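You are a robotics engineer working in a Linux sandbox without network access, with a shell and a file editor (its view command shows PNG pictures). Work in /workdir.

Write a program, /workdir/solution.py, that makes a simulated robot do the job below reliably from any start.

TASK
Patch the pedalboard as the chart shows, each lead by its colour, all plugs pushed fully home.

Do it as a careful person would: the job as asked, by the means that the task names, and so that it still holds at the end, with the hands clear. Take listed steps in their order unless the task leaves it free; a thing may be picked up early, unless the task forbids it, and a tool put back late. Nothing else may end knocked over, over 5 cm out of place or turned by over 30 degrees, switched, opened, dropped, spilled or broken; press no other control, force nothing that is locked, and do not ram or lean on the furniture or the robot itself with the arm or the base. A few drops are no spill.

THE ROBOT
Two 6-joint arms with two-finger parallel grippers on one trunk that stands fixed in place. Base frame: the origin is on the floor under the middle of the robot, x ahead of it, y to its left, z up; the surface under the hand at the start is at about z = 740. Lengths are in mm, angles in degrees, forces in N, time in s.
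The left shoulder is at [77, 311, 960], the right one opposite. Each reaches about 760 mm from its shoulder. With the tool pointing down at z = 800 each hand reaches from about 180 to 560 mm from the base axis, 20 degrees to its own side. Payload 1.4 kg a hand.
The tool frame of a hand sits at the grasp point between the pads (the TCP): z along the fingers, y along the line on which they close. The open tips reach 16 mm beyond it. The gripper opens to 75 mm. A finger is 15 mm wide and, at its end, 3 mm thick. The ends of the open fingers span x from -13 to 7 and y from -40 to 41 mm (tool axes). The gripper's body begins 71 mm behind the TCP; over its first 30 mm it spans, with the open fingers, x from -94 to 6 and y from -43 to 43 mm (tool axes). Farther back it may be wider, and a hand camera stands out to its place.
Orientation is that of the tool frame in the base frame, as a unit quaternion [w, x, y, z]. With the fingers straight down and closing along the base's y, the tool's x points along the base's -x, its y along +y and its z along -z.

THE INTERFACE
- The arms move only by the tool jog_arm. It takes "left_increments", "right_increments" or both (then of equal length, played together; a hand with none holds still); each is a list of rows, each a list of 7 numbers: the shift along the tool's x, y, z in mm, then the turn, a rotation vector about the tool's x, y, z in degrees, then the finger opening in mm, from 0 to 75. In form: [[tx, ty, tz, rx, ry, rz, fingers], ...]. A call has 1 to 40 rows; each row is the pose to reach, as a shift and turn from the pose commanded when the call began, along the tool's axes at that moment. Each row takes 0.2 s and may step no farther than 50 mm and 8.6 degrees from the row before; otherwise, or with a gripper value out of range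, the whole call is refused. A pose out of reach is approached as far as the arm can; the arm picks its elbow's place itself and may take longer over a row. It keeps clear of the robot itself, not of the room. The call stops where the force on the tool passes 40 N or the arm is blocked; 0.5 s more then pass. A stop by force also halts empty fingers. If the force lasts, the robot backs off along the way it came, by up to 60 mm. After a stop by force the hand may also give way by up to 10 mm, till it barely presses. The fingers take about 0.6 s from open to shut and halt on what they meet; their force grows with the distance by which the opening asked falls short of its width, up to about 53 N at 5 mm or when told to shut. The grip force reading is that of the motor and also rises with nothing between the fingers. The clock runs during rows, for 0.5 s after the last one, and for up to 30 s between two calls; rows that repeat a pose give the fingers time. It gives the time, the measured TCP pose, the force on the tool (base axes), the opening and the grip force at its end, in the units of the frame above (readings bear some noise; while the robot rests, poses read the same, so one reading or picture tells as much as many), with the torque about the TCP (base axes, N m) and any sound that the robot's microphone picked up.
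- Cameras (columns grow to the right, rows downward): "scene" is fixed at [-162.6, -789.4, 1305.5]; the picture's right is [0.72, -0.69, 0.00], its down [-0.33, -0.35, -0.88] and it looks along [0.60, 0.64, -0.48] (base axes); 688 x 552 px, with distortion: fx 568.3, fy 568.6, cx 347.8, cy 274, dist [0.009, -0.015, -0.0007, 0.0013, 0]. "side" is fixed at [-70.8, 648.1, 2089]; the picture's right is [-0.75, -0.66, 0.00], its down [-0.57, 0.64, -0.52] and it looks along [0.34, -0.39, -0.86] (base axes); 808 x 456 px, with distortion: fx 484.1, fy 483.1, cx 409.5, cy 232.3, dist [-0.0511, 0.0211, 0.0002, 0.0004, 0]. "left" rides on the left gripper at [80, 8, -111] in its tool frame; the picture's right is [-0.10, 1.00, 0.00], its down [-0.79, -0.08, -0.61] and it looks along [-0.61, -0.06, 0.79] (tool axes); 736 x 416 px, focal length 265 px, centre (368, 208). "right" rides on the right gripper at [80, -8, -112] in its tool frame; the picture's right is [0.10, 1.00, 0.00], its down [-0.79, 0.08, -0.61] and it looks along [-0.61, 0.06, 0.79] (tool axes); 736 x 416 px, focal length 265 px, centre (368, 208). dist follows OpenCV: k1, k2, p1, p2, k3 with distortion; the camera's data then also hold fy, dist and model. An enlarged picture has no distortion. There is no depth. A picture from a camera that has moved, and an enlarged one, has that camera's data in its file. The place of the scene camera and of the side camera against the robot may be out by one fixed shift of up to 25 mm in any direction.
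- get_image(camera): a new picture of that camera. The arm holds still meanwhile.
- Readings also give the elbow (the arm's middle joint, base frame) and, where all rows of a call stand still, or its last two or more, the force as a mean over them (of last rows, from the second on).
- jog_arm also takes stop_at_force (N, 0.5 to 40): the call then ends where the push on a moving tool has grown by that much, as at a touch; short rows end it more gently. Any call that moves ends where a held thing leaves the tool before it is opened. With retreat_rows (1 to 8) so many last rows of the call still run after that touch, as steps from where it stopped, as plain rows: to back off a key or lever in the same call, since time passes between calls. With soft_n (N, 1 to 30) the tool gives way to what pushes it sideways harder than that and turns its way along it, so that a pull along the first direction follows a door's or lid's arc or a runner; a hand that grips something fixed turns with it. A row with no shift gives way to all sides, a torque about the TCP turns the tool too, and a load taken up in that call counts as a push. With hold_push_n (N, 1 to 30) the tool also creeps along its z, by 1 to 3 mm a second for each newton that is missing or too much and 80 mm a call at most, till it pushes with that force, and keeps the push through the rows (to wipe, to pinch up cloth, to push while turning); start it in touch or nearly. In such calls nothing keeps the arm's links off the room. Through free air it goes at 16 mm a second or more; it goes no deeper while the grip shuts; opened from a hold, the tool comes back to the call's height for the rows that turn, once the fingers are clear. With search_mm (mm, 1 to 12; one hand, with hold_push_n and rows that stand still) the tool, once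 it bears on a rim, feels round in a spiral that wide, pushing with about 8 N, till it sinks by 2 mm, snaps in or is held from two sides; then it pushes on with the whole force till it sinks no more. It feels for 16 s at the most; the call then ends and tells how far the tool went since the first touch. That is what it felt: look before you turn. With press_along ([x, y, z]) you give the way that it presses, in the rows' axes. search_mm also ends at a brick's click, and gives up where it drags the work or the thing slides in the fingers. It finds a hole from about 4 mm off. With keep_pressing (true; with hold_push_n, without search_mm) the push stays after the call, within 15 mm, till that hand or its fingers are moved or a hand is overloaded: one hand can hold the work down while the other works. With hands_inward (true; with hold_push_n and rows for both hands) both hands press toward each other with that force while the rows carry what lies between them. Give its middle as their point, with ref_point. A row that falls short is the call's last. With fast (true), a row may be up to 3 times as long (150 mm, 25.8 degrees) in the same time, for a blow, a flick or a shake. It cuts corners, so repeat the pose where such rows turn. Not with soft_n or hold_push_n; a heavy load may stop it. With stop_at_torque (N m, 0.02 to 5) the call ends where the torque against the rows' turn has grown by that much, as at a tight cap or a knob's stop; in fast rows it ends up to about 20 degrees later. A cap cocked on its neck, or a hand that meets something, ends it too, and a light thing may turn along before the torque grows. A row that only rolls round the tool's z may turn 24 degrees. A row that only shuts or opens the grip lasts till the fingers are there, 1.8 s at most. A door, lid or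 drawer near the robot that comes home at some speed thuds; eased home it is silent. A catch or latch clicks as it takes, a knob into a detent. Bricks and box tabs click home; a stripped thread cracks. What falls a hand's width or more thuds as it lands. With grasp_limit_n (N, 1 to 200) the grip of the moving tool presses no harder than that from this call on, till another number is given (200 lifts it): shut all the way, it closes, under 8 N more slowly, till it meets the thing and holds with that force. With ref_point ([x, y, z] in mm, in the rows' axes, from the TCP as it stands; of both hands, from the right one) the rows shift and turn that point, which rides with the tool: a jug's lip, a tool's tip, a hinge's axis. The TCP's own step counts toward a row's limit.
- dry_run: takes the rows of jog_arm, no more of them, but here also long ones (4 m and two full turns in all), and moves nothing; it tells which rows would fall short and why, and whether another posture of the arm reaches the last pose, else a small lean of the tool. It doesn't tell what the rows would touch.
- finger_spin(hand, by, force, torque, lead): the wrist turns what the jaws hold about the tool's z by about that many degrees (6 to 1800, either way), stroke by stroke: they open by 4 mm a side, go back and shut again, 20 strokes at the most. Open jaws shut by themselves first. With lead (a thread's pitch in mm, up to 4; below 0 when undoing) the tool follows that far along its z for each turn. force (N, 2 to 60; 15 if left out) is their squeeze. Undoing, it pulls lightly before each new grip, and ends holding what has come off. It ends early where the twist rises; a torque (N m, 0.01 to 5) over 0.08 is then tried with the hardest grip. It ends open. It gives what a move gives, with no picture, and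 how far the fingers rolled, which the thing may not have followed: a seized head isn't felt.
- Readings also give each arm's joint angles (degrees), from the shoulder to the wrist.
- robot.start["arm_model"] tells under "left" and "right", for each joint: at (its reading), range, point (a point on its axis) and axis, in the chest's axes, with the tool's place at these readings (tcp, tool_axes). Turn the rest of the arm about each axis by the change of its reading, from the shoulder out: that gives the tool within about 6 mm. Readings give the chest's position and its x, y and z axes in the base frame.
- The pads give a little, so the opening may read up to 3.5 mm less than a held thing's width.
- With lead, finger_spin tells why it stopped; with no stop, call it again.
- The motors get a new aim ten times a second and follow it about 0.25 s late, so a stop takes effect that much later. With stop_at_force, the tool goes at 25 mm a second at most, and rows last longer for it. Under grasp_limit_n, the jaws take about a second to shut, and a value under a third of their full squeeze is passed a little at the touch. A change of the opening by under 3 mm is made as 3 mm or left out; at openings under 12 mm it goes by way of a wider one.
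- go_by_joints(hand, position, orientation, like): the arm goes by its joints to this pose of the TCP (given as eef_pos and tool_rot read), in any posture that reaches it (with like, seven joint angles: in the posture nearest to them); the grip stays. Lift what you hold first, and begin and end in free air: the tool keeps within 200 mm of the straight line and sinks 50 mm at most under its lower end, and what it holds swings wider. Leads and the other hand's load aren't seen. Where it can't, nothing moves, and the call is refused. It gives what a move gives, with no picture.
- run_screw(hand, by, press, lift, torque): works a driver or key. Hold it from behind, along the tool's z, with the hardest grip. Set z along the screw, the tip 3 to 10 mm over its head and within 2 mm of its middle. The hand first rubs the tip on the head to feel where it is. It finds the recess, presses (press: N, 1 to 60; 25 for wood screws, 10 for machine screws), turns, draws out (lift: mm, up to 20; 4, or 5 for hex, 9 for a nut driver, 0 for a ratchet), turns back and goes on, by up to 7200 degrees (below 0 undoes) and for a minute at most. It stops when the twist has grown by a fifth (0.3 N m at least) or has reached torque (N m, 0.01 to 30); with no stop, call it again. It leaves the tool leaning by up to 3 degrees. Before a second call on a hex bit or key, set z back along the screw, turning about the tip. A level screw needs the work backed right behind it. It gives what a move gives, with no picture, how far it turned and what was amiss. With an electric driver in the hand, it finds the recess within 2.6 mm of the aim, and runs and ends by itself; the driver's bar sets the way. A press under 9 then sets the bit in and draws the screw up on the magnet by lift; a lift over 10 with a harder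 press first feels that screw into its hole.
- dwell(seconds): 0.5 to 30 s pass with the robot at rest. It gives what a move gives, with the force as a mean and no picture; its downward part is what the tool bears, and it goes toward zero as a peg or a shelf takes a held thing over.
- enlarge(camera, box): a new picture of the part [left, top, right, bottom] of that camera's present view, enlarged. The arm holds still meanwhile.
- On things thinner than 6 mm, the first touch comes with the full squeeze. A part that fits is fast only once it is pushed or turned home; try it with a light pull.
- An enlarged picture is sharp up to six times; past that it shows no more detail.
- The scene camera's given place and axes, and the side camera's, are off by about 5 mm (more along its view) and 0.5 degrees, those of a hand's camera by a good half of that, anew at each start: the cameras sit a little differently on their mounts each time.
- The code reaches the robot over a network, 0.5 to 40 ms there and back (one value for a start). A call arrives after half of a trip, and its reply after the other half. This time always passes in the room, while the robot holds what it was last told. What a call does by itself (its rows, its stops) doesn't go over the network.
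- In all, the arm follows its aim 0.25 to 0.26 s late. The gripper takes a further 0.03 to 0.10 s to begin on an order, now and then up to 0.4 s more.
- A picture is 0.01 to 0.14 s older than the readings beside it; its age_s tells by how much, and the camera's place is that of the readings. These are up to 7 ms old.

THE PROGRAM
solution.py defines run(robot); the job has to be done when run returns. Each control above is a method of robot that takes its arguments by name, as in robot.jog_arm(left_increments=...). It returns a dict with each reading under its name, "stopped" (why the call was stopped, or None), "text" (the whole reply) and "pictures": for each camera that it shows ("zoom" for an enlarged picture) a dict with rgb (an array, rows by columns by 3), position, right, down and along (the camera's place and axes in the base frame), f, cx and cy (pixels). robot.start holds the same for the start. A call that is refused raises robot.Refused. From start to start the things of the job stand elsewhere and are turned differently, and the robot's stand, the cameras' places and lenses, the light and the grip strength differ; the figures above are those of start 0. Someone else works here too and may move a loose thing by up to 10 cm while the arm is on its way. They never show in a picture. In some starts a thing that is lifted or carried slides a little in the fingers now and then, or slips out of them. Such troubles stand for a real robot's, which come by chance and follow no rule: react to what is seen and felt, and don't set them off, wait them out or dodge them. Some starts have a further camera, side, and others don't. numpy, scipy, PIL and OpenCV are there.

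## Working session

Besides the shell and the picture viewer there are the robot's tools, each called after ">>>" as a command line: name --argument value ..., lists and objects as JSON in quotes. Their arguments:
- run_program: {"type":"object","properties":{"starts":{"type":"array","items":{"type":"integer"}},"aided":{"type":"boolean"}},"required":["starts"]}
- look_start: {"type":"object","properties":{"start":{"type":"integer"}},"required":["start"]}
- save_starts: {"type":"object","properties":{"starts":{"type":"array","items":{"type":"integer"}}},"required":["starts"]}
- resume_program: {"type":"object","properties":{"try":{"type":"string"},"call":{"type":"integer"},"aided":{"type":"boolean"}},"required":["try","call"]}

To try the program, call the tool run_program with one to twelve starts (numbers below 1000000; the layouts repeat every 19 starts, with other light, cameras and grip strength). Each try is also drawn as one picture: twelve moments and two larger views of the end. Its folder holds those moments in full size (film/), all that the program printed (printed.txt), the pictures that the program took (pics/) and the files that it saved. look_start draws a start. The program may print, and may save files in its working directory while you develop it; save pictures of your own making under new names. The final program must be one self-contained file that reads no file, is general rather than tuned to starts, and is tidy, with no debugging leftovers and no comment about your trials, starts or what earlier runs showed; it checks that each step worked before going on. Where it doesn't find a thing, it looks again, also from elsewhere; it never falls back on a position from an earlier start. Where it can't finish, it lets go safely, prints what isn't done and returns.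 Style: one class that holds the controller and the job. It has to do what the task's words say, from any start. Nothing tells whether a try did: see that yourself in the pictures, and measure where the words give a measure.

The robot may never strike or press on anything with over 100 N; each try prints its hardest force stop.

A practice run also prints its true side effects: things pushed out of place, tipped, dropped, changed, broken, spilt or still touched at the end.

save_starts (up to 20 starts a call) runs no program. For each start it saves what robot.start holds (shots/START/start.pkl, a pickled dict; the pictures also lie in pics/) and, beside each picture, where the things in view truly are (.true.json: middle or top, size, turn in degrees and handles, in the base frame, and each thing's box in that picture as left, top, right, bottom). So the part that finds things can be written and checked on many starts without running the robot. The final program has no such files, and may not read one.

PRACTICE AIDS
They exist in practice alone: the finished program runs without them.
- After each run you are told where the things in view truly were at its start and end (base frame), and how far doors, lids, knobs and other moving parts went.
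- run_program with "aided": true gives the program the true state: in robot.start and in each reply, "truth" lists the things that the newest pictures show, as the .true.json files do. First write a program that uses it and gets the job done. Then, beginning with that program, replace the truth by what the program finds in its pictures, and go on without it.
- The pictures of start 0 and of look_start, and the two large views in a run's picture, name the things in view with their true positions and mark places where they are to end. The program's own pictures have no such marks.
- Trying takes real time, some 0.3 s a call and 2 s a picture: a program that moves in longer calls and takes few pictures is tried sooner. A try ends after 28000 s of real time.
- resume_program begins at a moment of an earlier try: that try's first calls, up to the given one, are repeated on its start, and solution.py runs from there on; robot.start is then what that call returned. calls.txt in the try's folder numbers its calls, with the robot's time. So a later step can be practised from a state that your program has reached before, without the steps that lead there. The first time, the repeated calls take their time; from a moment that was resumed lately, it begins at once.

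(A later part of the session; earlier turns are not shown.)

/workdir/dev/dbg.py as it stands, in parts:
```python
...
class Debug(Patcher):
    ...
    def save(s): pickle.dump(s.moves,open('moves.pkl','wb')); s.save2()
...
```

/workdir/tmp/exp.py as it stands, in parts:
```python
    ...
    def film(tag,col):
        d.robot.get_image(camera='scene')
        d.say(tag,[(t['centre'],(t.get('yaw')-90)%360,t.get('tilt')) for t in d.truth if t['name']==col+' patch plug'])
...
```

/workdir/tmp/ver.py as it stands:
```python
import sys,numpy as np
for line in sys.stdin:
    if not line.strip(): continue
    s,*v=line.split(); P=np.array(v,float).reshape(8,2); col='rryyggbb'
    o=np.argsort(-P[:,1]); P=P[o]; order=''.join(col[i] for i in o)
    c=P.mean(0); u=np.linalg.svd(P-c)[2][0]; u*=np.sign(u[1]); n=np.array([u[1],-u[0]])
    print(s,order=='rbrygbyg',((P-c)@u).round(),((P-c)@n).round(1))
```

>>> run_program --starts '[380,381,382,383,384,385,386,387,388,389]'

```text
start 380: the program ran to its end; ended at 1812 s after 2059 calls; force stops 0; side effects: none; picture: runs/075_start380/film.png
truly, at the start (base frame, mm): red pedal lead middle [406.0, 579.0, 749.0]; red patch plug middle [305.0, 590.0, 749.0], turned 77.0 degrees; red patch plug middle [299.0, 556.0, 747.0], turned 107.0 degrees; yellow pedal lead middle [434.0, -488.0, 743.0]; yellow patch plug middle [333.0, -442.0, 747.0], turned -104.0 degrees; yellow patch plug middle [323.0, -482.0, 747.0], turned -104.0 degrees; green pedal lead middle [519.0, -590.0, 743.0]; green patch plug middle [419.0, -541.0, 747.0], turned -105.0 degrees; green patch plug middle [408.0, -582.0, 747.0], turned -105.0 degrees; blue pedal lead middle [416.0, 491.0, 743.0]; blue patch plug middle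 [311.0, 454.0, 747.0], turned -60.0 degrees; blue patch plug middle [332.0, 418.0, 747.0], turned -60.0 degrees
truly, at the end (base frame, mm): red pedal lead middle [307.0, 91.0, 773.0]; red patch plug middle [407.0, 53.0, 787.0], turned -85.0 degrees; red patch plug middle [397.0, 152.0, 787.0], turned -84.0 degrees; yellow pedal lead middle [318.0, -75.0, 766.0]; yellow patch plug middle [426.0, -147.0, 787.0], turned 95.0 degrees; yellow patch plug middle [411.0, 12.0, 787.0], turned 96.0 degrees; green pedal lead middle [321.0, -125.0, 767.0]; green patch plug middle [429.0, -186.0, 787.0], turned 95.0 degrees; green patch plug middle [416.0, -47.0, 787.0], turned 96.0 degrees; blue pedal lead middle [320.0, 9.0, 763.0]; blue patch plug middle [420.0, -87.0, 787.0], turned 95.0 degrees; blue patch plug middle [401.0, 112.0, 787.0], turned 96.0 degrees
truly, parts that move: teal box right side turns from 90 (shut) to 0 (open) degrees: 0 at the start, 0 to 0 on the way, 0 at the end; teal box right back ear turns from 90 (shut) to 0 (open) degrees: 0 at the start, 0 to 0 on the way, 0 at the end; teal box right lid wing turns from 90 (shut) to 0 (open) degrees: 0 at the start, 0 to 0 on the way, 0 at the end
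All four leads are patched and their plugs are home.

start 381: the program ran to its end; ended at 1983 s after 2285 calls; force stops 0; side effects: none; picture: runs/075_start381/film.png
truly, at the start (base frame, mm): red pedal lead middle [572.0, 430.0, 745.0]; red patch plug middle [464.0, 465.0, 747.0], turned -98.0 degrees; red patch plug middle [463.0, 422.0, 747.0], turned -98.0 degrees; yellow pedal lead middle [592.0, -513.0, 744.0]; yellow patch plug middle [481.0, -527.0, 747.0], turned -72.0 degrees; yellow patch plug middle [494.0, -568.0, 747.0], turned -72.0 degrees; green pedal lead middle [468.0, -517.0, 743.0]; green patch plug middle [361.0, -545.0, 747.0], turned -65.0 degrees; green patch plug middle [379.0, -583.0, 747.0], turned -65.0 degrees; blue pedal lead middle [566.0, 368.0, 746.0]; blue patch plug middle [459.0, 355.0, 747.0], turned -71.0 degrees; blue patch plug middle [467.0, 312.0, 747.0], turned -69.0 degrees
truly, at the end (base frame, mm): red pedal lead middle [374.0, 56.0, 772.0]; red patch plug middle [473.0, 13.0, 787.0], turned -88.0 degrees; red patch plug middle [468.0, 112.0, 787.0], turned -88.0 degrees; yellow pedal lead middle [376.0, -104.0, 774.0]; yellow patch plug middle [481.0, -187.0, 787.0], turned 92.0 degrees; yellow patch plug middle [474.0, -28.0, 787.0], turned 93.0 degrees; green pedal lead middle [376.0, -159.0, 773.0]; green patch plug middle [483.0, -227.0, 787.0], turned 92.0 degrees; green patch plug middle [477.0, -88.0, 787.0], turned 93.0 degrees; blue pedal lead middle [391.0, -32.0, 771.0]; blue patch plug middle [470.0, 72.0, 787.0], turned 93.0 degrees; blue patch plug middle [478.0, -127.0, 787.0], turned 92.0 degrees
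truly, parts that move: teal box back wall turns from 90 (shut) to 0 (open) degrees: -0 at the start, -0 to -0 on the way, -0 at the end; teal box lid turns from 90 (shut) to 0 (open) degrees: 0 at the start, 0 to 0 on the way, 0 at the end; teal box right lid wing turns from 90 (shut) to 0 (open) degrees: 0 at the start, 0 to 0 on the way, 0 at the end
All four leads are patched and their plugs are home.

start 382: the program ran to its end; ended at 1603 s after 1855 calls; force stops 0; side effects: none; picture: runs/075_start382/film.png
truly, at the start (base frame, mm): red pedal lead middle [378.0, 569.0, 743.0]; red patch plug middle [275.0, 529.0, 747.0], turned -58.0 degrees; red patch plug middle [297.0, 493.0, 747.0], turned -58.0 degrees; yellow pedal lead middle [454.0, -501.0, 743.0]; yellow patch plug middle [364.0, -434.0, 747.0], turned -116.0 degrees; yellow patch plug middle [347.0, -472.0, 747.0], turned -116.0 degrees; green pedal lead middle [520.0, -572.0, 745.0]; green patch plug middle [411.0, -554.0, 747.0], turned -91.0 degrees; green patch plug middle [410.0, -592.0, 747.0], turned -89.0 degrees; blue pedal lead middle [587.0, 494.0, 743.0]; blue patch plug middle [479.0, 468.0, 747.0], turned -66.0 degrees; blue patch plug middle [497.0, 430.0, 747.0], turned -66.0 degrees; pedalboard middle [447.0, -43.0, 789.0], turned -105.0 degrees; patching work board middle [432.0, -39.0, 751.0], turned -105.0 degrees
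truly, at the end (base frame, mm): red pedal lead middle [329.0, 111.0, 765.0]; red patch plug middle [417.0, 38.0, 787.0], turned 75.0 degrees; red patch plug middle [443.0, 134.0, 787.0], turned 75.0 degrees; yellow pedal lead middle [289.0, -51.0, 764.0]; yellow patch plug middle [364.0, -155.0, 787.0], turned 74.0 degrees; yellow patch plug middle [406.0, -1.0, 787.0], turned 75.0 degrees; green pedal lead middle [274.0, -97.0, 766.0]; green patch plug middle [353.0, -194.0, 787.0], turned 74.0 degrees; green patch plug middle [390.0, -59.0, 787.0], turned 75.0 degrees; blue pedal lead middle [317.0, 23.0, 764.0]; blue patch plug middle [380.0, -97.0, 787.0], turned 74.0 degrees; blue patch plug middle [432.0, 95.0, 787.0], turned 75.0 degrees
truly, parts that move: teal box wall top turns from 90 (shut) to 0 (open) degrees: -0 at the start, -0 to -0 on the way, -0 at the end; teal box front wall turns from 90 (shut) to 0 (open) degrees: -0 at the start, -0 to -0 on the way, -0 at the end; teal box inner wall turns from 90 (shut) to 0 (open) degrees: 0 at the start, 0 to 0 on the way, 0 at the end; teal box right front ear turns from 90 (shut) to 0 (open) degrees: -0 at the start, -0 to -0 on the way, -0 at the end; teal box right side turns from 90 (shut) to 0 (open) degrees: 0 at the start, 0 to 0 on the way, 0 at the end
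All four leads are patched and their plugs are home.

start 383: the program ran to its end; ended at 1780 s after 2078 calls; force stops 0; side effects: none; picture: runs/075_start383/film.png
truly, at the start (base frame, mm): red pedal lead middle [526.0, 519.0, 744.0]; red patch plug middle [422.0, 558.0, 747.0], turned -100.0 degrees; red patch plug middle [415.0, 517.0, 748.0], turned -100.0 degrees; yellow pedal lead middle [600.0, -340.0, 743.0]; yellow patch plug middle [490.0, -355.0, 747.0], turned -71.0 degrees; yellow patch plug middle [503.0, -395.0, 747.0], turned -71.0 degrees; green pedal lead middle [387.0, -512.0, 743.0]; green patch plug middle [286.0, -468.0, 747.0], turned -102.0 degrees; green patch plug middle [276.0, -509.0, 747.0], turned -103.0 degrees; blue pedal lead middle [406.0, 495.0, 743.0]; blue patch plug middle [299.0, 465.0, 747.0], turned -64.0 degrees; blue patch plug middle [318.0, 428.0, 747.0], turned -64.0 degrees; pedalboard middle [478.0, -53.0, 789.0], turned -86.0 degrees; patching work board middle [463.0, -54.0, 751.0], turned -86.0 degrees
truly, at the end (base frame, mm): red pedal lead middle [316.0, 56.0, 770.0]; red patch plug middle [425.0, 14.0, 787.0], turned 93.0 degrees; red patch plug middle [419.0, 113.0, 787.0], turned 94.0 degrees; yellow pedal lead middle [332.0, -111.0, 764.0]; yellow patch plug middle [437.0, -186.0, 787.0], turned 93.0 degrees; yellow patch plug middle [427.0, -27.0, 787.0], turned 94.0 degrees; green pedal lead middle [333.0, -160.0, 765.0]; green patch plug middle [439.0, -226.0, 787.0], turned 93.0 degrees; green patch plug middle [431.0, -87.0, 787.0], turned 94.0 degrees; blue pedal lead middle [343.0, -35.0, 770.0]; blue patch plug middle [421.0, 73.0, 787.0], turned 94.0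 degrees; blue patch plug middle [433.0, -126.0, 787.0], turned 92.0 degrees
truly, parts that move: teal box right front ear turns from 90 (shut) to 0 (open) degrees: -0 at the start, -0 to -0 on the way, -0 at the end; teal box right side turns from 90 (shut) to 0 (open) degrees: 0 at the start, 0 to 0 on the way, 0 at the end; teal box right back ear turns from 90 (shut) to 0 (open) degrees: 0 at the start, 0 to 0 on the way, 0 at the end
All four leads are patched and their plugs are home.

start 384: the program ran to its end; ended at 1867 s after 2203 calls; force stops 0; side effects: none; picture: runs/075_start384/film.png
truly, at the start (base frame, mm): red pedal lead middle [510.0, 527.0, 743.0]; red patch plug middle [400.0, 544.0, 747.0], turned -88.0 degrees; red patch plug middle [402.0, 502.0, 747.0], turned -88.0 degrees; yellow pedal lead middle [537.0, -414.0, 743.0]; yellow patch plug middle [428.0, -434.0, 747.0], turned -69.0 degrees; yellow patch plug middle [443.0, -473.0, 747.0], turned -69.0 degrees; green pedal lead middle [617.0, -590.0, 743.0]; green patch plug middle [519.0, -536.0, 747.0], turned -108.0 degrees; green patch plug middle [507.0, -576.0, 747.0], turned -108.0 degrees; blue pedal lead middle [631.0, 428.0, 743.0]; blue patch plug middle [526.0, 463.0, 747.0], turned -98.0 degrees; blue patch plug middle [520.0, 422.0, 747.0], turned -98.0 degrees; pedalboard middle [530.0, -45.0, 789.0], turned -105.0 degrees; patching work board middle [516.0, -41.0, 751.0], turned -105.0 degrees
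truly, at the end (base frame, mm): red pedal lead middle [422.0, 99.0, 782.0]; red patch plug middle [525.0, 132.0, 787.0], turned -105.0 degrees; red patch plug middle [499.0, 35.0, 787.0], turned -104.0 degrees; yellow pedal lead middle [372.0, -56.0, 764.0]; yellow patch plug middle [448.0, -158.0, 787.0], turned 75.0 degrees; yellow patch plug middle [489.0, -4.0, 787.0], turned 76.0 degrees; green pedal lead middle [357.0, -101.0, 766.0]; green patch plug middle [438.0, -197.0, 787.0], turned 75.0 degrees; green patch plug middle [474.0, -62.0, 787.0], turned 76.0 degrees; blue pedal lead middle [424.0, 15.0, 768.0]; blue patch plug middle [515.0, 93.0, 787.0], turned 76.0 degrees; blue patch plug middle [463.0, -100.0, 787.0], turned 74.0 degrees
truly, parts that move: teal box right front ear turns from 90 (shut) to 0 (open) degrees: -0 at the start, -0 to -0 on the way, -0 at the end; teal box right side turns from 90 (shut) to 0 (open) degrees: 0 at the start, 0 to 0 on the way, 0 at the end; teal box right back ear turns from 90 (shut) to 0 (open) degrees: 0 at the start, 0 to 0 on the way, 0 at the end; teal box right lid wing turns from 90 (shut) to 0 (open) degrees: 0 at the start, 0 to 0 on the way, 0 at the end
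All four leads are patched and their plugs are home.

start 385: the program ran to its end; ended at 1686 s after 2004 calls; force stops 0; side effects: none; picture: runs/075_start385/film.png
truly, at the start (base frame, mm): red pedal lead middle [394.0, 434.0, 743.0]; red patch plug middle [310.0, 507.0, 747.0], turned -120.0 degrees; red patch plug middle [289.0, 470.0, 747.0], turned -120.0 degrees; yellow pedal lead middle [601.0, -411.0, 743.0]; yellow patch plug middle [497.0, -371.0, 747.0], turned -100.0 degrees; yellow patch plug middle [490.0, -412.0, 747.0], turned -100.0 degrees; green pedal lead middle [436.0, -496.0, 743.0]; green patch plug middle [330.0, -462.0, 747.0], turned -97.0 degrees; green patch plug middle [325.0, -504.0, 747.0], turned -97.0 degrees; blue pedal lead middle [640.0, 505.0, 743.0]; blue patch plug middle [533.0, 473.0, 747.0], turned -63.0 degrees; blue patch plug middle [552.0, 436.0, 747.0], turned -63.0 degrees; pedalboard middle [434.0, -29.0, 789.0], turned -98.0 degrees; patching work board middle [419.0, -27.0, 751.0], turned -98.0 degrees
truly, at the end (base frame, mm): red pedal lead middle [298.0, 107.0, 767.0]; red patch plug middle [395.0, 48.0, 787.0], turned 82.0 degrees; red patch plug middle [410.0, 146.0, 787.0], turned 82.0 degrees; yellow pedal lead middle [279.0, -57.0, 767.0]; yellow patch plug middle [367.0, -150.0, 787.0], turned 81.0 degrees; yellow patch plug middle [390.0, 8.0, 787.0], turned 82.0 degrees; green pedal lead middle [270.0, -102.0, 770.0]; green patch plug middle [361.0, -190.0, 787.0], turned 81.0 degrees; green patch plug middle [381.0, -52.0, 787.0], turned 82.0 degrees; blue pedal lead middle [300.0, 13.0, 771.0]; blue patch plug middle [404.0, 107.0, 787.0], turned -98.0 degrees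; blue patch plug middle [375.0, -91.0, 787.0], turned -99.0 degrees
All four leads are patched and their plugs are home.

start 386: the program ran to its end; ended at 1584 s after 1926 calls; force stops 0; side effects: none; picture: runs/075_start386/film.png
truly, at the start (base frame, mm): red pedal lead middle [538.0, 536.0, 744.0]; red patch plug middle [429.0, 556.0, 747.0], turned -89.0 degrees; red patch plug middle [428.0, 513.0, 747.0], turned -89.0 degrees; yellow pedal lead middle [543.0, -519.0, 743.0]; yellow patch plug middle [452.0, -453.0, 747.0], turned -116.0 degrees; yellow patch plug middle [435.0, -491.0, 747.0], turned -115.0 degrees; green pedal lead middle [577.0, -556.0, 745.0]; green patch plug middle [469.0, -537.0, 747.0], turned -91.0 degrees; green patch plug middle [467.0, -580.0, 747.0], turned -87.0 degrees; blue pedal lead middle [409.0, 492.0, 743.0]; blue patch plug middle [303.0, 458.0, 747.0], turned -62.0 degrees; blue patch plug middle [323.0, 421.0, 747.0], turned -62.0 degrees; pedalboard middle [479.0, 48.0, 789.0], turned -102.0 degrees; patching work board middle [464.0, 51.0, 751.0], turned -102.0 degrees
truly, at the end (base frame, mm): red pedal lead middle [352.0, 195.0, 765.0]; red patch plug middle [445.0, 128.0, 787.0], turned 78.0 degrees; red patch plug middle [465.0, 225.0, 787.0], turned 79.0 degrees; yellow pedal lead middle [341.0, 29.0, 777.0]; yellow patch plug middle [404.0, -68.0, 787.0], turned 78.0 degrees; yellow patch plug middle [437.0, 88.0, 787.0], turned 79.0 degrees; green pedal lead middle [312.0, -16.0, 764.0]; green patch plug middle [396.0, -107.0, 787.0], turned 78.0 degrees; green patch plug middle [424.0, 30.0, 787.0], turned 79.0 degrees; blue pedal lead middle [347.0, 106.0, 763.0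]; blue patch plug middle [416.0, -9.0, 787.0], turned 78.0 degrees; blue patch plug middle [457.0, 186.0, 787.0], turned 79.0 degrees
All four leads are patched and their plugs are home.

start 387: the program ran to its end; ended at 2412 s after 2866 calls; force stops 0; side effects: none; picture: runs/075_start387/film.png
truly, at the start (base frame, mm): red pedal lead middle [643.0, 625.0, 743.0]; red patch plug middle [538.0, 661.0, 747.0], turned -99.0 degrees; red patch plug middle [532.0, 620.0, 747.0], turned -99.0 degrees; yellow pedal lead middle [679.0, -311.0, 743.0]; yellow patch plug middle [574.0, -275.0, 747.0], turned -98.0 degrees; yellow patch plug middle [568.0, -317.0, 747.0], turned -98.0 degrees; green pedal lead middle [553.0, -369.0, 743.0]; green patch plug middle [442.0, -366.0, 747.0], turned -81.0 degrees; green patch plug middle [449.0, -408.0, 747.0], turned -81.0 degrees; blue pedal lead middle [557.0, 576.0, 743.0]; blue patch plug middle [446.0, 592.0, 747.0], turned -81.0 degrees; blue patch plug middle [452.0, 550.0, 747.0], turned -81.0 degrees; pedalboard middle [513.0, 130.0, 789.0], turned -102.0 degrees; patching work board middle [499.0, 133.0, 751.0], turned -102.0 degrees
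truly, at the end (base frame, mm): red pedal lead middle [385.0, 280.0, 773.0]; red patch plug middle [480.0, 210.0, 787.0], turned 78.0 degrees; red patch plug middle [500.0, 308.0, 787.0], turned 78.0 degrees; yellow pedal lead middle [359.0, 112.0, 764.0]; yellow patch plug middle [440.0, 14.0, 787.0], turned 78.0 degrees; yellow patch plug middle [472.0, 170.0, 787.0], turned 79.0 degrees; green pedal lead middle [360.0, 64.0, 774.0]; green patch plug middle [460.0, 111.0, 787.0], turned 79.0 degrees; green patch plug middle [432.0, -25.0, 787.0], turned 78.0 degrees; blue pedal lead middle [383.0, 191.0, 763.0]; blue patch plug middle [452.0, 73.0, 787.0], turned 78.0 degrees; blue patch plug middle [492.0, 268.0, 787.0], turned 79.0 degrees
truly, parts that move: teal box left side turns from 90 (shut) to 0 (open) degrees: 0 at the start, 0 to 0 on the way, 0 at the end; teal box front wall turns from 90 (shut) to 0 (open) degrees: -0 at the start, -0 to -0 on the way, -0 at the end; teal box left front ear turns from 90 (shut) to 0 (open) degrees: -0 at the start, -0 to -0 on the way, -0 at the end; teal box lid turns from 90 (shut) to 0 (open) degrees: 0 at the start, 0 to 0 on the way, 0 at the end; teal box inner wall turns from 90 (shut) to 0 (open) degrees: 0 at the start, 0 to 0 on the way, 0 at the end; teal box wall top turns from 90 (shut) to 0 (open) degrees: -0 at the start, -0 to -0 on the way, -0 at the end; teal box right side turns from 90 (shut) to 0 (open) degrees: 0 at the start, 0 to 0 on the way, 0 at the end
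All four leads are patched and their plugs are home.

start 388: the program ran to its end; ended at 1602 s after 1811 calls; force stops 0; side effects: none; picture: runs/075_start388/film.png
truly, at the start (base frame, mm): red pedal lead middle [591.0, 554.0, 743.0]; red patch plug middle [493.0, 607.0, 747.0], turned -107.0 degrees; red patch plug middle [480.0, 567.0, 747.0], turned -107.0 degrees; yellow pedal lead middle [612.0, -329.0, 743.0]; yellow patch plug middle [508.0, -289.0, 747.0], turned -100.0 degrees; yellow patch plug middle [500.0, -330.0, 747.0], turned -100.0 degrees; green pedal lead middle [491.0, -431.0, 743.0]; green patch plug middle [380.0, -442.0, 747.0], turned -73.0 degrees; green patch plug middle [393.0, -482.0, 747.0], turned -73.0 degrees; blue pedal lead middle [452.0, 461.0, 743.0]; blue patch plug middle [355.0, 514.0, 747.0], turned -108.0 degrees; blue patch plug middle [342.0, 475.0, 747.0], turned -108.0 degrees
truly, at the end (base frame, mm): red pedal lead middle [295.0, 111.0, 765.0]; red patch plug middle [400.0, 65.0, 787.0], turned 91.0 degrees; red patch plug middle [398.0, 164.0, 787.0], turned 92.0 degrees; yellow pedal lead middle [301.0, -56.0, 768.0]; yellow patch plug middle [403.0, -135.0, 787.0], turned 90.0 degrees; yellow patch plug middle [400.0, 25.0, 787.0], turned 92.0 degrees; green pedal lead middle [300.0, -104.0, 768.0]; green patch plug middle [404.0, -175.0, 787.0], turned 90.0 degrees; green patch plug middle [401.0, -35.0, 787.0], turned 92.0 degrees; blue pedal lead middle [307.0, 23.0, 767.0]; blue patch plug middle [402.0, -75.0, 787.0], turned 90.0 degrees; blue patch plug middle [399.0, 125.0, 787.0], turned 92.0 degrees
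All four leads are patched and their plugs are home.

start 389: the program ran to its end; ended at 1537 s after 1817 calls; force stops 0; side effects: none; picture: runs/075_start389/film.png
truly, at the start (base frame, mm): red pedal lead middle [407.0, 406.0, 743.0]; red patch plug middle [297.0, 392.0, 747.0], turned -72.0 degrees; red patch plug middle [310.0, 352.0, 747.0], turned -72.0 degrees; yellow pedal lead middle [421.0, -446.0, 743.0]; yellow patch plug middle [319.0, -491.0, 747.0], turned -55.0 degrees; yellow patch plug middle [343.0, -525.0, 747.0], turned -55.0 degrees; green pedal lead middle [541.0, -568.0, 743.0]; green patch plug middle [430.0, -578.0, 747.0], turned -74.0 degrees; green patch plug middle [442.0, -618.0, 747.0], turned -74.0 degrees; blue pedal lead middle [599.0, 395.0, 743.0]; blue patch plug middle [488.0, 390.0, 747.0], turned -77.0 degrees; blue patch plug middle [498.0, 349.0, 747.0], turned -77.0 degrees; pedalboard middle [462.0, -53.0, 789.0], turned -81.0 degrees; patching work board middle [447.0, -55.0, 751.0], turned -81.0 degrees
truly, at the end (base frame, mm): red pedal lead middle [290.0, 39.0, 765.0]; red patch plug middle [400.0, 8.0, 787.0], turned 99.0 degrees; red patch plug middle [385.0, 107.0, 787.0], turned 99.0 degrees; yellow pedal lead middle [320.0, -125.0, 764.0]; yellow patch plug middle [431.0, -189.0, 787.0], turned 98.0 degrees; yellow patch plug middle [406.0, -32.0, 787.0], turned 99.0 degrees; green pedal lead middle [325.0, -173.0, 766.0]; green patch plug middle [437.0, -229.0, 787.0], turned 98.0 degrees; green patch plug middle [415.0, -91.0, 787.0], turned 99.0 degrees; blue pedal lead middle [316.0, -40.0, 763.0]; blue patch plug middle [421.0, -130.0, 787.0], turned 98.0 degrees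; blue patch plug middle [391.0, 67.0, 787.0], turned 99.0 degrees
truly, parts that move: teal box left front ear turns from 90 (shut) to 0 (open) degrees: -0 at the start, -0 to -0 on the way, -0 at the end; teal box wall top turns from 90 (shut) to 0 (open) degrees: -0 at the start, -0 to -0 on the way, -0 at the end; teal box front wall turns from 90 (shut) to 0 (open) degrees: -0 at the start, -0 to -0 on the way, -0 at the end; teal box inner wall turns from 90 (shut) to 0 (open) degrees: 0 at the start, 0 to 0 on the way, 0 at the end; teal box right front ear turns from 90 (shut) to 0 (open) degrees: -0 at the start, -0 to -0 on the way, -0 at the end; teal box right side turns from 90 (shut) to 0 (open) degrees: 0 at the start, 0 to 0 on the way, 0 at the end; teal box right back ear turns from 90 (shut) to 0 (open) degrees: 0 at the start, 0 to 0 on the way, 0 at the end
All four leads are patched and their plugs are home.
```

```bash
cd /workdir && python3 tmp/ver.py <<'E'
380 407 53 397 152 426 -147 411 12 429 -186 416 -47 420 -87 401 112
381 473 13 468 112 481 -187 474 -28 483 -227 477 -88 470 72 478 -127
382 417 38 443 134 364 -155 406 -1 353 -194 390 -59 380 -97 432 95
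383 425 14 419 113 437 -186 427 -27 439 -226 431 -87 421 73 433 -126
384 525 132 499 35 448 -158 489 -4 438 -197 474 -62 515 93 463 -100
385 395 48 410 146 367 -150 390 8 361 -190 381 -52 404 107 375 -91
386 445 128 465 225 404 -68 437 88 396 -107 424 30 416 -9 457 186
387 480 210 500 308 440 14 472 170 460 111 432 -25 452 73 492 268
388 400 65 398 164 403 -135 400 25 404 -175 401 -35 402 -75 399 125
389 400 8 385 107 431 -189 406 -32 437 -229 415 -91 421 -130 391 67
E
cmp solution.py keep/v6.py && echo same
```

```text
380 True [ 170.  130.   71.   29.  -30.  -70. -130. -169.] [-0.3 -0.1  0.3  0.4 -0.2  0.   0.3 -0.4]
381 True [ 170.  130.   71.   30.  -31.  -70. -130. -170.] [-0.2  0.1  0.5 -0.2  0.2 -0.5 -0.1  0.2]
382 True [ 170.  129.   70.   30.  -30.  -70. -130. -170.] [ 0.  -0.3  0.3 -0.  -0.2  0.2  0.1 -0.2]
383 True [ 170.  130.   71.   30.  -31.  -70. -130. -170.] [ 0.1 -0.2  0.2 -0.2  0.2 -0.2  0.2 -0.1]
384 True [ 170.  130.   70.   30.  -30.  -70. -130. -170.] [-0.1  0.3 -0.3  0.   0.4 -0.5 -0.1  0.2]
385 True [ 170.  130.   70.   30.  -31.  -70. -130. -170.] [ 0.3 -0.1 -0.5  0.3  0.  -0.3  0.2  0. ]
386 True [ 169.  130.   70.   30.  -30.  -70. -130. -170.] [-0.1  0.   0.1  0.5 -0.4 -0.3  0.   0.2]
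387 True [ 170.  130.   70.   29.  -31.  -70. -130. -170.] [-0.1  0.1 -0.1  0.1  0.2 -0.1 -0.  -0. ]
388 True [ 169.  130.   70.   30.  -30.  -70. -130. -170.] [-0.1  0.3  0.3 -0.4 -0.4 -0.  -0.   0.3]
389 True [ 170.  130.   70.   30.  -30.  -70. -129. -170.] [ 0.3  0.1 -0.  -0.2 -0.4 -0.4  0.4  0.2]
same
```

>>> run_program --starts '[390,391,392,393,394,395,396,397,398]'

```text
start 390: the program ran to its end; ended at 1985 s after 2365 calls; force stops 0; side effects: none; picture: runs/076_start390/film.png
truly, at the start (base frame, mm): red pedal lead middle [390.0, 301.0, 743.0]; red patch plug middle [290.0, 350.0, 747.0], turned -105.0 degrees; red patch plug middle [279.0, 309.0, 747.0], turned -105.0 degrees; yellow pedal lead middle [400.0, -595.0, 752.0]; yellow patch plug middle [309.0, -532.0, 747.0], turned -115.0 degrees; yellow patch plug middle [292.0, -570.0, 747.0], turned -115.0 degrees; green pedal lead middle [487.0, -566.0, 743.0]; green patch plug middle [378.0, -589.0, 747.0], turned -68.0 degrees; green patch plug middle [394.0, -627.0, 747.0], turned -68.0 degrees; blue pedal lead middle [597.0, 310.0, 743.0]; blue patch plug middle [505.0, 373.0, 747.0], turned -113.0 degrees; blue patch plug middle [488.0, 334.0, 747.0], turned -113.0 degrees; pedalboard middle [451.0, -112.0, 789.0], turned -86.0 degrees; patching work board middle [436.0, -113.0, 751.0], turned -86.0 degrees
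truly, at the end (base frame, mm): red pedal lead middle [289.0, -3.0, 774.0]; red patch plug middle [398.0, -45.0, 787.0], turned 94.0 degrees; red patch plug middle [392.0, 54.0, 787.0], turned 94.0 degrees; yellow pedal lead middle [306.0, -171.0, 769.0]; yellow patch plug middle [411.0, -245.0, 787.0], turned 93.0 degrees; yellow patch plug middle [401.0, -86.0, 787.0], turned 94.0 degrees; green pedal lead middle [307.0, -218.0, 768.0]; green patch plug middle [414.0, -285.0, 787.0], turned 93.0 degrees; green patch plug middle [405.0, -145.0, 787.0], turned 94.0 degrees; blue pedal lead middle [318.0, -92.0, 772.0]; blue patch plug middle [407.0, -185.0, 787.0], turned -87.0 degrees; blue patch plug middle [395.0, 14.0, 787.0], turned -86.0 degrees; pedalboard middle [462.0, -112.0, 789.0], turned -86.0 degrees
truly, parts that move: teal box right side turns from 90 (shut) to 0 (open) degrees: 0 at the start, 0 to 0 on the way, 0 at the end; teal box back wall turns from 90 (shut) to 0 (open) degrees: -0 at the start, -0 to -0 on the way, -0 at the end; teal box right back ear turns from 90 (shut) to 0 (open) degrees: 0 at the start, 0 to 0 on the way, 0 at the end
All four leads are patched and their plugs are home.

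start 391: the program ran to its end; ended at 1688 s after 1987 calls; force stops 0; side effects: none; picture: runs/076_start391/film.png
truly, at the start (base frame, mm): red pedal lead middle [385.0, 565.0, 743.0]; red patch plug middle [281.0, 527.0, 747.0], turned -59.0 degrees; red patch plug middle [303.0, 491.0, 747.0], turned -59.0 degrees; yellow pedal lead middle [601.0, -432.0, 743.0]; yellow patch plug middle [490.0, -429.0, 747.0], turned -80.0 degrees; yellow patch plug middle [497.0, -471.0, 747.0], turned -81.0 degrees; green pedal lead middle [374.0, -577.0, 743.0]; green patch plug middle [292.0, -501.0, 747.0], turned -122.0 degrees; green patch plug middle [270.0, -537.0, 747.0], turned -122.0 degrees; blue pedal lead middle [607.0, 448.0, 743.0]; blue patch plug middle [496.0, 444.0, 747.0], turned -77.0 degrees; blue patch plug middle [506.0, 403.0, 747.0], turned -78.0 degrees; pedalboard middle [430.0, -3.0, 789.0], turned -99.0 degrees; patching work board middle [415.0, -1.0, 751.0], turned -99.0 degrees
truly, at the end (base frame, mm): red pedal lead middle [296.0, 140.0, 768.0]; red patch plug middle [392.0, 75.0, 787.0], turned 81.0 degrees; red patch plug middle [408.0, 173.0, 787.0], turned 81.0 degrees; yellow pedal lead middle [275.0, -30.0, 764.0]; yellow patch plug middle [360.0, -123.0, 787.0], turned 80.0 degrees; yellow patch plug middle [386.0, 35.0, 787.0], turned 81.0 degrees; green pedal lead middle [264.0, -75.0, 766.0]; green patch plug middle [354.0, -162.0, 787.0], turned 80.0 degrees; green patch plug middle [376.0, -24.0, 787.0], turned 81.0 degrees; blue pedal lead middle [295.0, 51.0, 764.0]; blue patch plug middle [370.0, -63.0, 787.0], turned 80.0 degrees; blue patch plug middle [401.0, 134.0, 787.0], turned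 81.0 degrees
All four leads are patched and their plugs are home.

start 392: the program ran to its end; ended at 1600 s after 1858 calls; force stops 0; side effects: none; picture: runs/076_start392/film.png
truly, at the start (base frame, mm): red pedal lead middle [639.0, 523.0, 743.0]; red patch plug middle [528.0, 514.0, 747.0], turned -74.0 degrees; red patch plug middle [540.0, 473.0, 747.0], turned -74.0 degrees; yellow pedal lead middle [644.0, -513.0, 743.0]; yellow patch plug middle [537.0, -486.0, 747.0], turned -94.0 degrees; yellow patch plug middle [532.0, -528.0, 747.0], turned -93.0 degrees; green pedal lead middle [630.0, -597.0, 743.0]; green patch plug middle [519.0, -581.0, 747.0], turned -87.0 degrees; green patch plug middle [524.0, -622.0, 747.0], turned -87.0 degrees; blue pedal lead middle [570.0, 436.0, 743.0]; blue patch plug middle [461.0, 419.0, 747.0], turned -70.0 degrees; blue patch plug middle [475.0, 379.0, 747.0], turned -70.0 degrees; pedalboard middle [497.0, -107.0, 789.0], turned -79.0 degrees; patching work board middle [482.0, -110.0, 751.0], turned -79.0 degrees
truly, at the end (base frame, mm): red pedal lead middle [322.0, -26.0, 766.0]; red patch plug middle [434.0, -50.0, 787.0], turned 102.0 degrees; red patch plug middle [413.0, 48.0, 787.0], turned 103.0 degrees; yellow pedal lead middle [361.0, -186.0, 764.0]; yellow patch plug middle [475.0, -245.0, 787.0], turned 101.0 degrees; yellow patch plug middle [442.0, -89.0, 787.0], turned 103.0 degrees; green pedal lead middle [369.0, -235.0, 766.0]; green patch plug middle [483.0, -284.0, 787.0], turned 101.0 degrees; green patch plug middle [455.0, -148.0, 787.0], turned 102.0 degrees; blue pedal lead middle [352.0, -104.0, 765.0]; blue patch plug middle [463.0, -186.0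, 787.0], turned 101.0 degrees; blue patch plug middle [422.0, 9.0, 787.0], turned 103.0 degrees
truly, parts that move: teal box back wall turns from 90 (shut) to 0 (open) degrees: -0 at the start, -0 to -0 on the way, -0 at the end; teal box right back ear turns from 90 (shut) to 0 (open) degrees: 0 at the start, 0 to 0 on the way, 0 at the end; teal box lid turns from 90 (shut) to 0 (open) degrees: 0 at the start, 0 to 0 on the way, 0 at the end; teal box right lid wing turns from 90 (shut) to 0 (open) degrees: 0 at the start, 0 to 0 on the way, 0 at the end
All four leads are patched and their plugs are home.

start 393: the program ran to its end; ended at 1998 s after 2403 calls; force stops 0; side effects: none; picture: runs/076_start393/film.png
truly, at the start (base frame, mm): red pedal lead middle [388.0, 526.0, 743.0]; red patch plug middle [280.0, 501.0, 747.0], turned -66.0 degrees; red patch plug middle [296.0, 463.0, 747.0], turned -66.0 degrees; yellow pedal lead middle [516.0, -444.0, 743.0]; yellow patch plug middle [404.0, -447.0, 747.0], turned -78.0 degrees; yellow patch plug middle [413.0, -488.0, 747.0], turned -78.0 degrees; green pedal lead middle [469.0, -560.0, 743.0]; green patch plug middle [359.0, -546.0, 747.0], turned -87.0 degrees; green patch plug middle [362.0, -588.0, 747.0], turned -87.0 degrees; blue pedal lead middle [601.0, 413.0, 743.0]; blue patch plug middle [498.0, 455.0, 747.0], turned -102.0 degrees; blue patch plug middle [490.0, 414.0, 747.0], turned -102.0 degrees
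truly, at the end (base frame, mm): red pedal lead middle [306.0, 141.0, 773.0]; red patch plug middle [418.0, 115.0, 787.0], turned 99.0 degrees; red patch plug middle [401.0, 213.0, 787.0], turned 100.0 degrees; yellow pedal lead middle [360.0, -17.0, 771.0]; yellow patch plug middle [450.0, -82.0, 787.0], turned -81.0 degrees; yellow patch plug middle [424.0, 75.0, 787.0], turned -80.0 degrees; green pedal lead middle [358.0, -63.0, 773.0]; green patch plug middle [434.0, 16.0, 787.0], turned 100.0 degrees; green patch plug middle [457.0, -122.0, 787.0], turned 99.0 degrees; blue pedal lead middle [333.0, 65.0, 768.0]; blue patch plug middle [441.0, -23.0, 787.0], turned 99.0 degrees; blue patch plug middle [408.0, 174.0, 787.0], turned -80.0 degrees
All four leads are patched and their plugs are home.

start 394: the program ran to its end; ended at 1492 s after 1744 calls; force stops 0; side effects: none; picture: runs/076_start394/film.png
truly, at the start (base frame, mm): red pedal lead middle [547.0, 594.0, 743.0]; red patch plug middle [437.0, 606.0, 747.0], turned -85.0 degrees; red patch plug middle [440.0, 564.0, 747.0], turned -85.0 degrees; yellow pedal lead middle [653.0, -281.0, 743.0]; yellow patch plug middle [544.0, -305.0, 747.0], turned -67.0 degrees; yellow patch plug middle [561.0, -343.0, 747.0], turned -67.0 degrees; green pedal lead middle [492.0, -426.0, 743.0]; green patch plug middle [394.0, -479.0, 747.0], turned -50.0 degrees; green patch plug middle [421.0, -512.0, 747.0], turned -51.0 degrees; blue pedal lead middle [536.0, 495.0, 743.0]; blue patch plug middle [425.0, 500.0, 747.0], turned -81.0 degrees; blue patch plug middle [431.0, 458.0, 747.0], turned -81.0 degrees; pedalboard middle [517.0, 47.0, 789.0], turned -88.0 degrees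; patching work board middle [502.0, 47.0, 751.0], turned -88.0 degrees
truly, at the end (base frame, mm): red pedal lead middle [357.0, 160.0, 765.0]; red patch plug middle [463.0, 115.0, 787.0], turned 92.0 degrees; red patch plug middle [459.0, 215.0, 787.0], turned 93.0 degrees; yellow pedal lead middle [369.0, -11.0, 765.0]; yellow patch plug middle [471.0, -84.0, 787.0], turned 92.0 degrees; yellow patch plug middle [465.0, 75.0, 787.0], turned 93.0 degrees; green pedal lead middle [367.0, -56.0, 768.0]; green patch plug middle [473.0, -124.0, 787.0], turned 92.0 degrees; green patch plug middle [467.0, 15.0, 787.0], turned 93.0 degrees; blue pedal lead middle [374.0, 78.0, 763.0]; blue patch plug middle [469.0, -24.0, 787.0], turned 92.0 degrees; blue patch plug middle [461.0, 175.0, 787.0], turned 93.0 degrees
truly, parts that move: teal box right side turns from 90 (shut) to 0 (open) degrees: 0 at the start, 0 to 0 on the way, 0 at the end; teal box right back ear turns from 90 (shut) to 0 (open) degrees: 0 at the start, 0 to 0 on the way, 0 at the end
All four leads are patched and their plugs are home.

start 395: the program ran to its end; ended at 1713 s after 1994 calls; force stops 0; side effects: none; picture: runs/076_start395/film.png
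truly, at the start (base frame, mm): red pedal lead middle [629.0, 436.0, 743.0]; red patch plug middle [520.0, 459.0, 747.0], turned -91.0 degrees; red patch plug middle [519.0, 417.0, 747.0], turned -91.0 degrees; yellow pedal lead middle [671.0, -521.0, 743.0]; yellow patch plug middle [560.0, -528.0, 747.0], turned -75.0 degrees; yellow patch plug middle [571.0, -569.0, 747.0], turned -75.0 degrees; green pedal lead middle [469.0, -640.0, 743.0]; green patch plug middle [383.0, -570.0, 747.0], turned -118.0 degrees; green patch plug middle [363.0, -607.0, 747.0], turned -119.0 degrees; blue pedal lead middle [480.0, 301.0, 743.0]; blue patch plug middle [394.0, 371.0, 747.0], turned -119.0 degrees; blue patch plug middle [374.0, 335.0, 747.0], turned -119.0 degrees; pedalboard middle [516.0, -152.0, 789.0], turned -87.0 degrees; patching work board middle [501.0, -153.0, 751.0], turned -87.0 degrees
truly, at the end (base frame, mm): red pedal lead middle [355.0, -44.0, 768.0]; red patch plug middle [462.0, -85.0, 787.0], turned 93.0 degrees; red patch plug middle [457.0, 14.0, 787.0], turned 94.0 degrees; yellow pedal lead middle [366.0, -201.0, 775.0]; yellow patch plug middle [472.0, -285.0, 787.0], turned 92.0 degrees; yellow patch plug middle [464.0, -125.0, 787.0], turned 93.0 degrees; green pedal lead middle [367.0, -258.0, 772.0]; green patch plug middle [474.0, -325.0, 787.0], turned 92.0 degrees; green patch plug middle [467.0, -185.0, 787.0], turned 93.0 degrees; blue pedal lead middle [387.0, -131.0, 780.0]; blue patch plug middle [469.0, -225.0, 787.0], turned -87.0 degrees; blue patch plug middle [459.0, -26.0, 787.0], turned 93.0 degrees
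truly, parts that move: teal box back wall turns from 90 (shut) to 0 (open) degrees: -0 at the start, -0 to -0 on the way, -0 at the end; teal box right back ear turns from 90 (shut) to 0 (open) degrees: 0 at the start, 0 to 0 on the way, 0 at the end; teal box lid turns from 90 (shut) to 0 (open) degrees: 0 at the start, 0 to 0 on the way, 0 at the end
All four leads are patched and their plugs are home.

start 396: the program ran to its end; ended at 1850 s after 2190 calls; force stops 0; side effects: none; picture: runs/076_start396/film.png
truly, at the start (base frame, mm): red pedal lead middle [526.0, 573.0, 743.0]; red patch plug middle [415.0, 563.0, 747.0], turned -74.0 degrees; red patch plug middle [427.0, 522.0, 747.0], turned -74.0 degrees; yellow pedal lead middle [406.0, -552.0, 749.0]; yellow patch plug middle [323.0, -479.0, 747.0], turned -121.0 degrees; yellow patch plug middle [302.0, -515.0, 747.0], turned -121.0 degrees; green pedal lead middle [539.0, -515.0, 743.0]; green patch plug middle [431.0, -537.0, 747.0], turned -68.0 degrees; green patch plug middle [446.0, -576.0, 747.0], turned -68.0 degrees; blue pedal lead middle [519.0, 494.0, 743.0]; blue patch plug middle [411.0, 469.0, 747.0], turned -66.0 degrees; blue patch plug middle [428.0, 430.0, 747.0], turned -66.0 degrees
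truly, at the end (base frame, mm): red pedal lead middle [257.0, 72.0, 770.0]; red patch plug middle [367.0, 36.0, 787.0], turned 96.0 degrees; red patch plug middle [356.0, 136.0, 787.0], turned 97.0 degrees; yellow pedal lead middle [282.0, -93.0, 764.0]; yellow patch plug middle [390.0, -162.0, 787.0], turned 96.0 degrees; yellow patch plug middle [372.0, -4.0, 787.0], turned 97.0 degrees; green pedal lead middle [285.0, -142.0, 766.0]; green patch plug middle [394.0, -202.0, 787.0], turned 96.0 degrees; green patch plug middle [379.0, -63.0, 787.0], turned 97.0 degrees; blue pedal lead middle [299.0, -11.0, 771.0]; blue patch plug middle [361.0, 96.0, 787.0], turned 97.0 degrees; blue patch plug middle [383.0, -102.0, 787.0], turned 96.0 degrees
All four leads are patched and their plugs are home.

start 397: the program ran to its end; ended at 1726 s after 1945 calls; force stops 0; side effects: none; picture: runs/076_start397/film.png
truly, at the start (base frame, mm): red pedal lead middle [409.0, 488.0, 744.0]; red patch plug middle [318.0, 502.0, 747.0], turned -113.0 degrees; red patch plug middle [302.0, 463.0, 747.0], turned -113.0 degrees; yellow pedal lead middle [427.0, -462.0, 743.0]; yellow patch plug middle [317.0, -447.0, 747.0], turned -87.0 degrees; yellow patch plug middle [319.0, -488.0, 747.0], turned -87.0 degrees; green pedal lead middle [494.0, -571.0, 743.0]; green patch plug middle [387.0, -543.0, 747.0], turned -94.0 degrees; green patch plug middle [384.0, -585.0, 747.0], turned -94.0 degrees; blue pedal lead middle [574.0, 488.0, 743.0]; blue patch plug middle [464.0, 486.0, 748.0], turned -78.0 degrees; blue patch plug middle [472.0, 445.0, 747.0], turned -78.0 degrees
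truly, at the end (base frame, mm): red pedal lead middle [307.0, 91.0, 770.0]; red patch plug middle [407.0, 77.0, 787.0], turned 94.0 degrees; red patch plug middle [398.0, 176.0, 787.0], turned 96.0 degrees; yellow pedal lead middle [317.0, -50.0, 765.0]; yellow patch plug middle [423.0, -122.0, 787.0], turned 94.0 degrees; yellow patch plug middle [410.0, 37.0, 787.0], turned 96.0 degrees; green pedal lead middle [318.0, -98.0, 768.0]; green patch plug middle [427.0, -162.0, 787.0], turned 94.0 degrees; green patch plug middle [415.0, -23.0, 787.0], turned 95.0 degrees; blue pedal lead middle [319.0, 29.0, 763.0]; blue patch plug middle [418.0, -62.0, 787.0], turned 94.0 degrees; blue patch plug middle [401.0, 136.0, 787.0], turned 95.0 degrees
truly, parts that move: teal box right front ear turns from 90 (shut) to 0 (open) degrees: -0 at the start, -0 to -0 on the way, -0 at the end; teal box right side turns from 90 (shut) to 0 (open) degrees: 0 at the start, 0 to 0 on the way, 0 at the end; teal box right back ear turns from 90 (shut) to 0 (open) degrees: 0 at the start, 0 to 0 on the way, 0 at the end
All four leads are patched and their plugs are home.

start 398: the program ran to its end; ended at 1570 s after 1862 calls; force stops 0; side effects: none; picture: runs/076_start398/film.png
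truly, at the start (base frame, mm): red pedal lead middle [426.0, 575.0, 743.0]; red patch plug middle [315.0, 565.0, 747.0], turned -74.0 degrees; red patch plug middle [327.0, 524.0, 747.0], turned -74.0 degrees; yellow pedal lead middle [398.0, -450.0, 743.0]; yellow patch plug middle [287.0, -442.0, 747.0], turned -83.0 degrees; yellow patch plug middle [292.0, -484.0, 747.0], turned -83.0 degrees; green pedal lead middle [507.0, -591.0, 743.0]; green patch plug middle [408.0, -540.0, 747.0], turned -106.0 degrees; green patch plug middle [396.0, -581.0, 747.0], turned -106.0 degrees; blue pedal lead middle [581.0, 477.0, 743.0]; blue patch plug middle [485.0, 423.0, 747.0], turned -50.0 degrees; blue patch plug middle [511.0, 391.0, 747.0], turned -50.0 degrees
truly, at the end (base frame, mm): red pedal lead middle [271.0, 53.0, 765.0]; red patch plug middle [380.0, 16.0, 787.0], turned 96.0 degrees; red patch plug middle [369.0, 116.0, 787.0], turned 97.0 degrees; yellow pedal lead middle [293.0, -112.0, 764.0]; yellow patch plug middle [401.0, -182.0, 787.0], turned 96.0 degrees; yellow patch plug middle [384.0, -24.0, 787.0], turned 97.0 degrees; green pedal lead middle [296.0, -161.0, 766.0]; green patch plug middle [405.0, -222.0, 787.0], turned 96.0 degrees; green patch plug middle [390.0, -83.0, 787.0], turned 97.0 degrees; blue pedal lead middle [293.0, -26.0, 763.0]; blue patch plug middle [394.0, -123.0, 787.0], turned 96.0 degrees; blue patch plug middle [373.0, 76.0, 787.0], turned 97.0 degrees
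truly, parts that move: teal box inner wall turns from 90 (shut) to 0 (open) degrees: 0 at the start, 0 to 0 on the way, 0 at the end; teal box front wall turns from 90 (shut) to 0 (open) degrees: -0 at the start, -0 to -0 on the way, -0 at the end; teal box right front ear turns from 90 (shut) to 0 (open) degrees: -0 at the start, -0 to -0 on the way, -0 at the end; teal box right side turns from 90 (shut) to 0 (open) degrees: 0 at the start, 0 to 0 on the way, 0 at the end
All four leads are patched and their plugs are home.
```

```bash
cd /workdir && python3 tmp/ver.py <<'E'
390 398 -45 392 54 411 -245 401 -86 414 -285 405 -145 407 -185 395 14
391 392 75 408 173 360 -123 386 35 354 -162 376 -24 370 -63 401 134
392 434 -50 413 48 475 -245 442 -89 483 -284 455 -148 463 -186 422 9
393 418 115 401 213 450 -82 424 75 434 16 457 -122 441 -23 408 174
394 463 115 459 215 471 -84 465 75 473 -124 467 15 469 -24 461 175
395 462 -85 457 14 472 -285 464 -125 474 -325 467 -185 469 -225 459 -26
396 367 36 356 136 390 -162 372 -4 394 -202 379 -63 361 96 383 -102
397 407 77 398 176 423 -122 410 37 427 -162 415 -23 418 -62 401 136
398 380 16 369 116 401 -182 384 -24 405 -222 390 -83 394 -123 373 76
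E
cmp solution.py keep/v6.py && cmp solution.py runs/076_start398/solution.py && echo same
python3 - <<'E'
# board creep: middle of the plug row, moved 58.8 mm inward, against the board's place at the start
import numpy as np
S={380:(458,-13),381:(525,-55),382:(447,-43),383:(478,-53),384:(530,-45),385:(434,-29),386:(479,48),387:(513,130),389:(462,-53),390:(451,-112),391:(430,-3),392:(497,-107),393:(478,54),394:(517,47),395:(516,-152),396:(422,-27),397:(459,11),398:(438,-47)}
E={382:(443,134,353,-194),383:(419,113,439,-226),384:(525,132,438,-197),385:(410,146,361,-190),386:(465,225,396,-107),387:(500,308,432,-25),389:(385,107,437,-229),390:(392,54,414,-285),391:(408,173,354,-162),392:(413,48,483,-284),393:(401,213,457,-122),394:(459,215,473,-124),395:(457,14,474,-325),396:(356,136,394,-202),397:(398,176,427,-162),398:(369,116,405,-222)}
out=[]
for k,e in E.items():
    a,b=np.array(e[:2]),np.array(e[2:]); u=(a-b)/np.linalg.norm(a-b); c=(a+b)/2+58.8*np.array([u[1],-u[0]])
    out.append(round(float(np.linalg.norm(c-S[k]))))
print(out)
from PIL import Image
ims=[Image.open(f'runs/{r}/film.png').crop((0,600,640,1000)) for r in ('075_start384','075_start387','076_start393','076_start396')]
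M=Image.new('RGB',(1280,800))
for i,im in enumerate(ims): M.paste(im,(640*(i%2),400*(i//2)))
M.save('tmp/v.jpg',quality=90)
E
```

```text
390 True [ 170.  130.   71.   29.  -30.  -70. -130. -170.] [-0.1  0.4 -0.4  0.   0.2 -0.3 -0.2  0.3]
391 True [ 170.  130.   70.   30.  -30.  -69. -130. -170.] [ 0.2 -0.5 -0.   0.4 -0.1  0.1 -0.2  0. ]
392 True [ 170.  130.   70.   30.  -31.  -69. -130. -169.] [-0.4  0.4 -0.  -0.2  0.3  0.3 -0.1 -0.3]
393 True [ 170.  130.   70.   30.  -30.  -70. -129. -170.] [-0.3  0.2  0.4 -0.3 -0.1  0.4 -0.3  0. ]
394 True [ 170.  130.   70.   30.  -30.  -69. -129. -170.] [-0.1  0.2 -0.2  0.2 -0.2  0.2 -0.2  0.1]
395 True [ 169.  129.   70.   30.  -30.  -70. -130. -170.] [-0. -0.  0.  0.  0.  0. -0. -0.]
396 True [ 170.  130.   70.   29.  -30.  -69. -130. -170.] [-0.2  0.3 -0.4  0.   0.4 -0.   0.2 -0.3]
397 True [ 169.  129.   70.   30.  -30.  -69. -130. -170.] [-0.  -0.4  0.6  0.2  0.1 -0.2 -0.3  0.3]
398 True [ 170.  130.   70.   29.  -30.  -70. -130. -170.] [ 0.  -0.2  0.4  0.1 -0.2 -0.4  0.3  0. ]
same
[8, 10, 9, 10, 9, 11, 7, 11, 9, 9, 9, 8, 8, 11, 12, 7]
```

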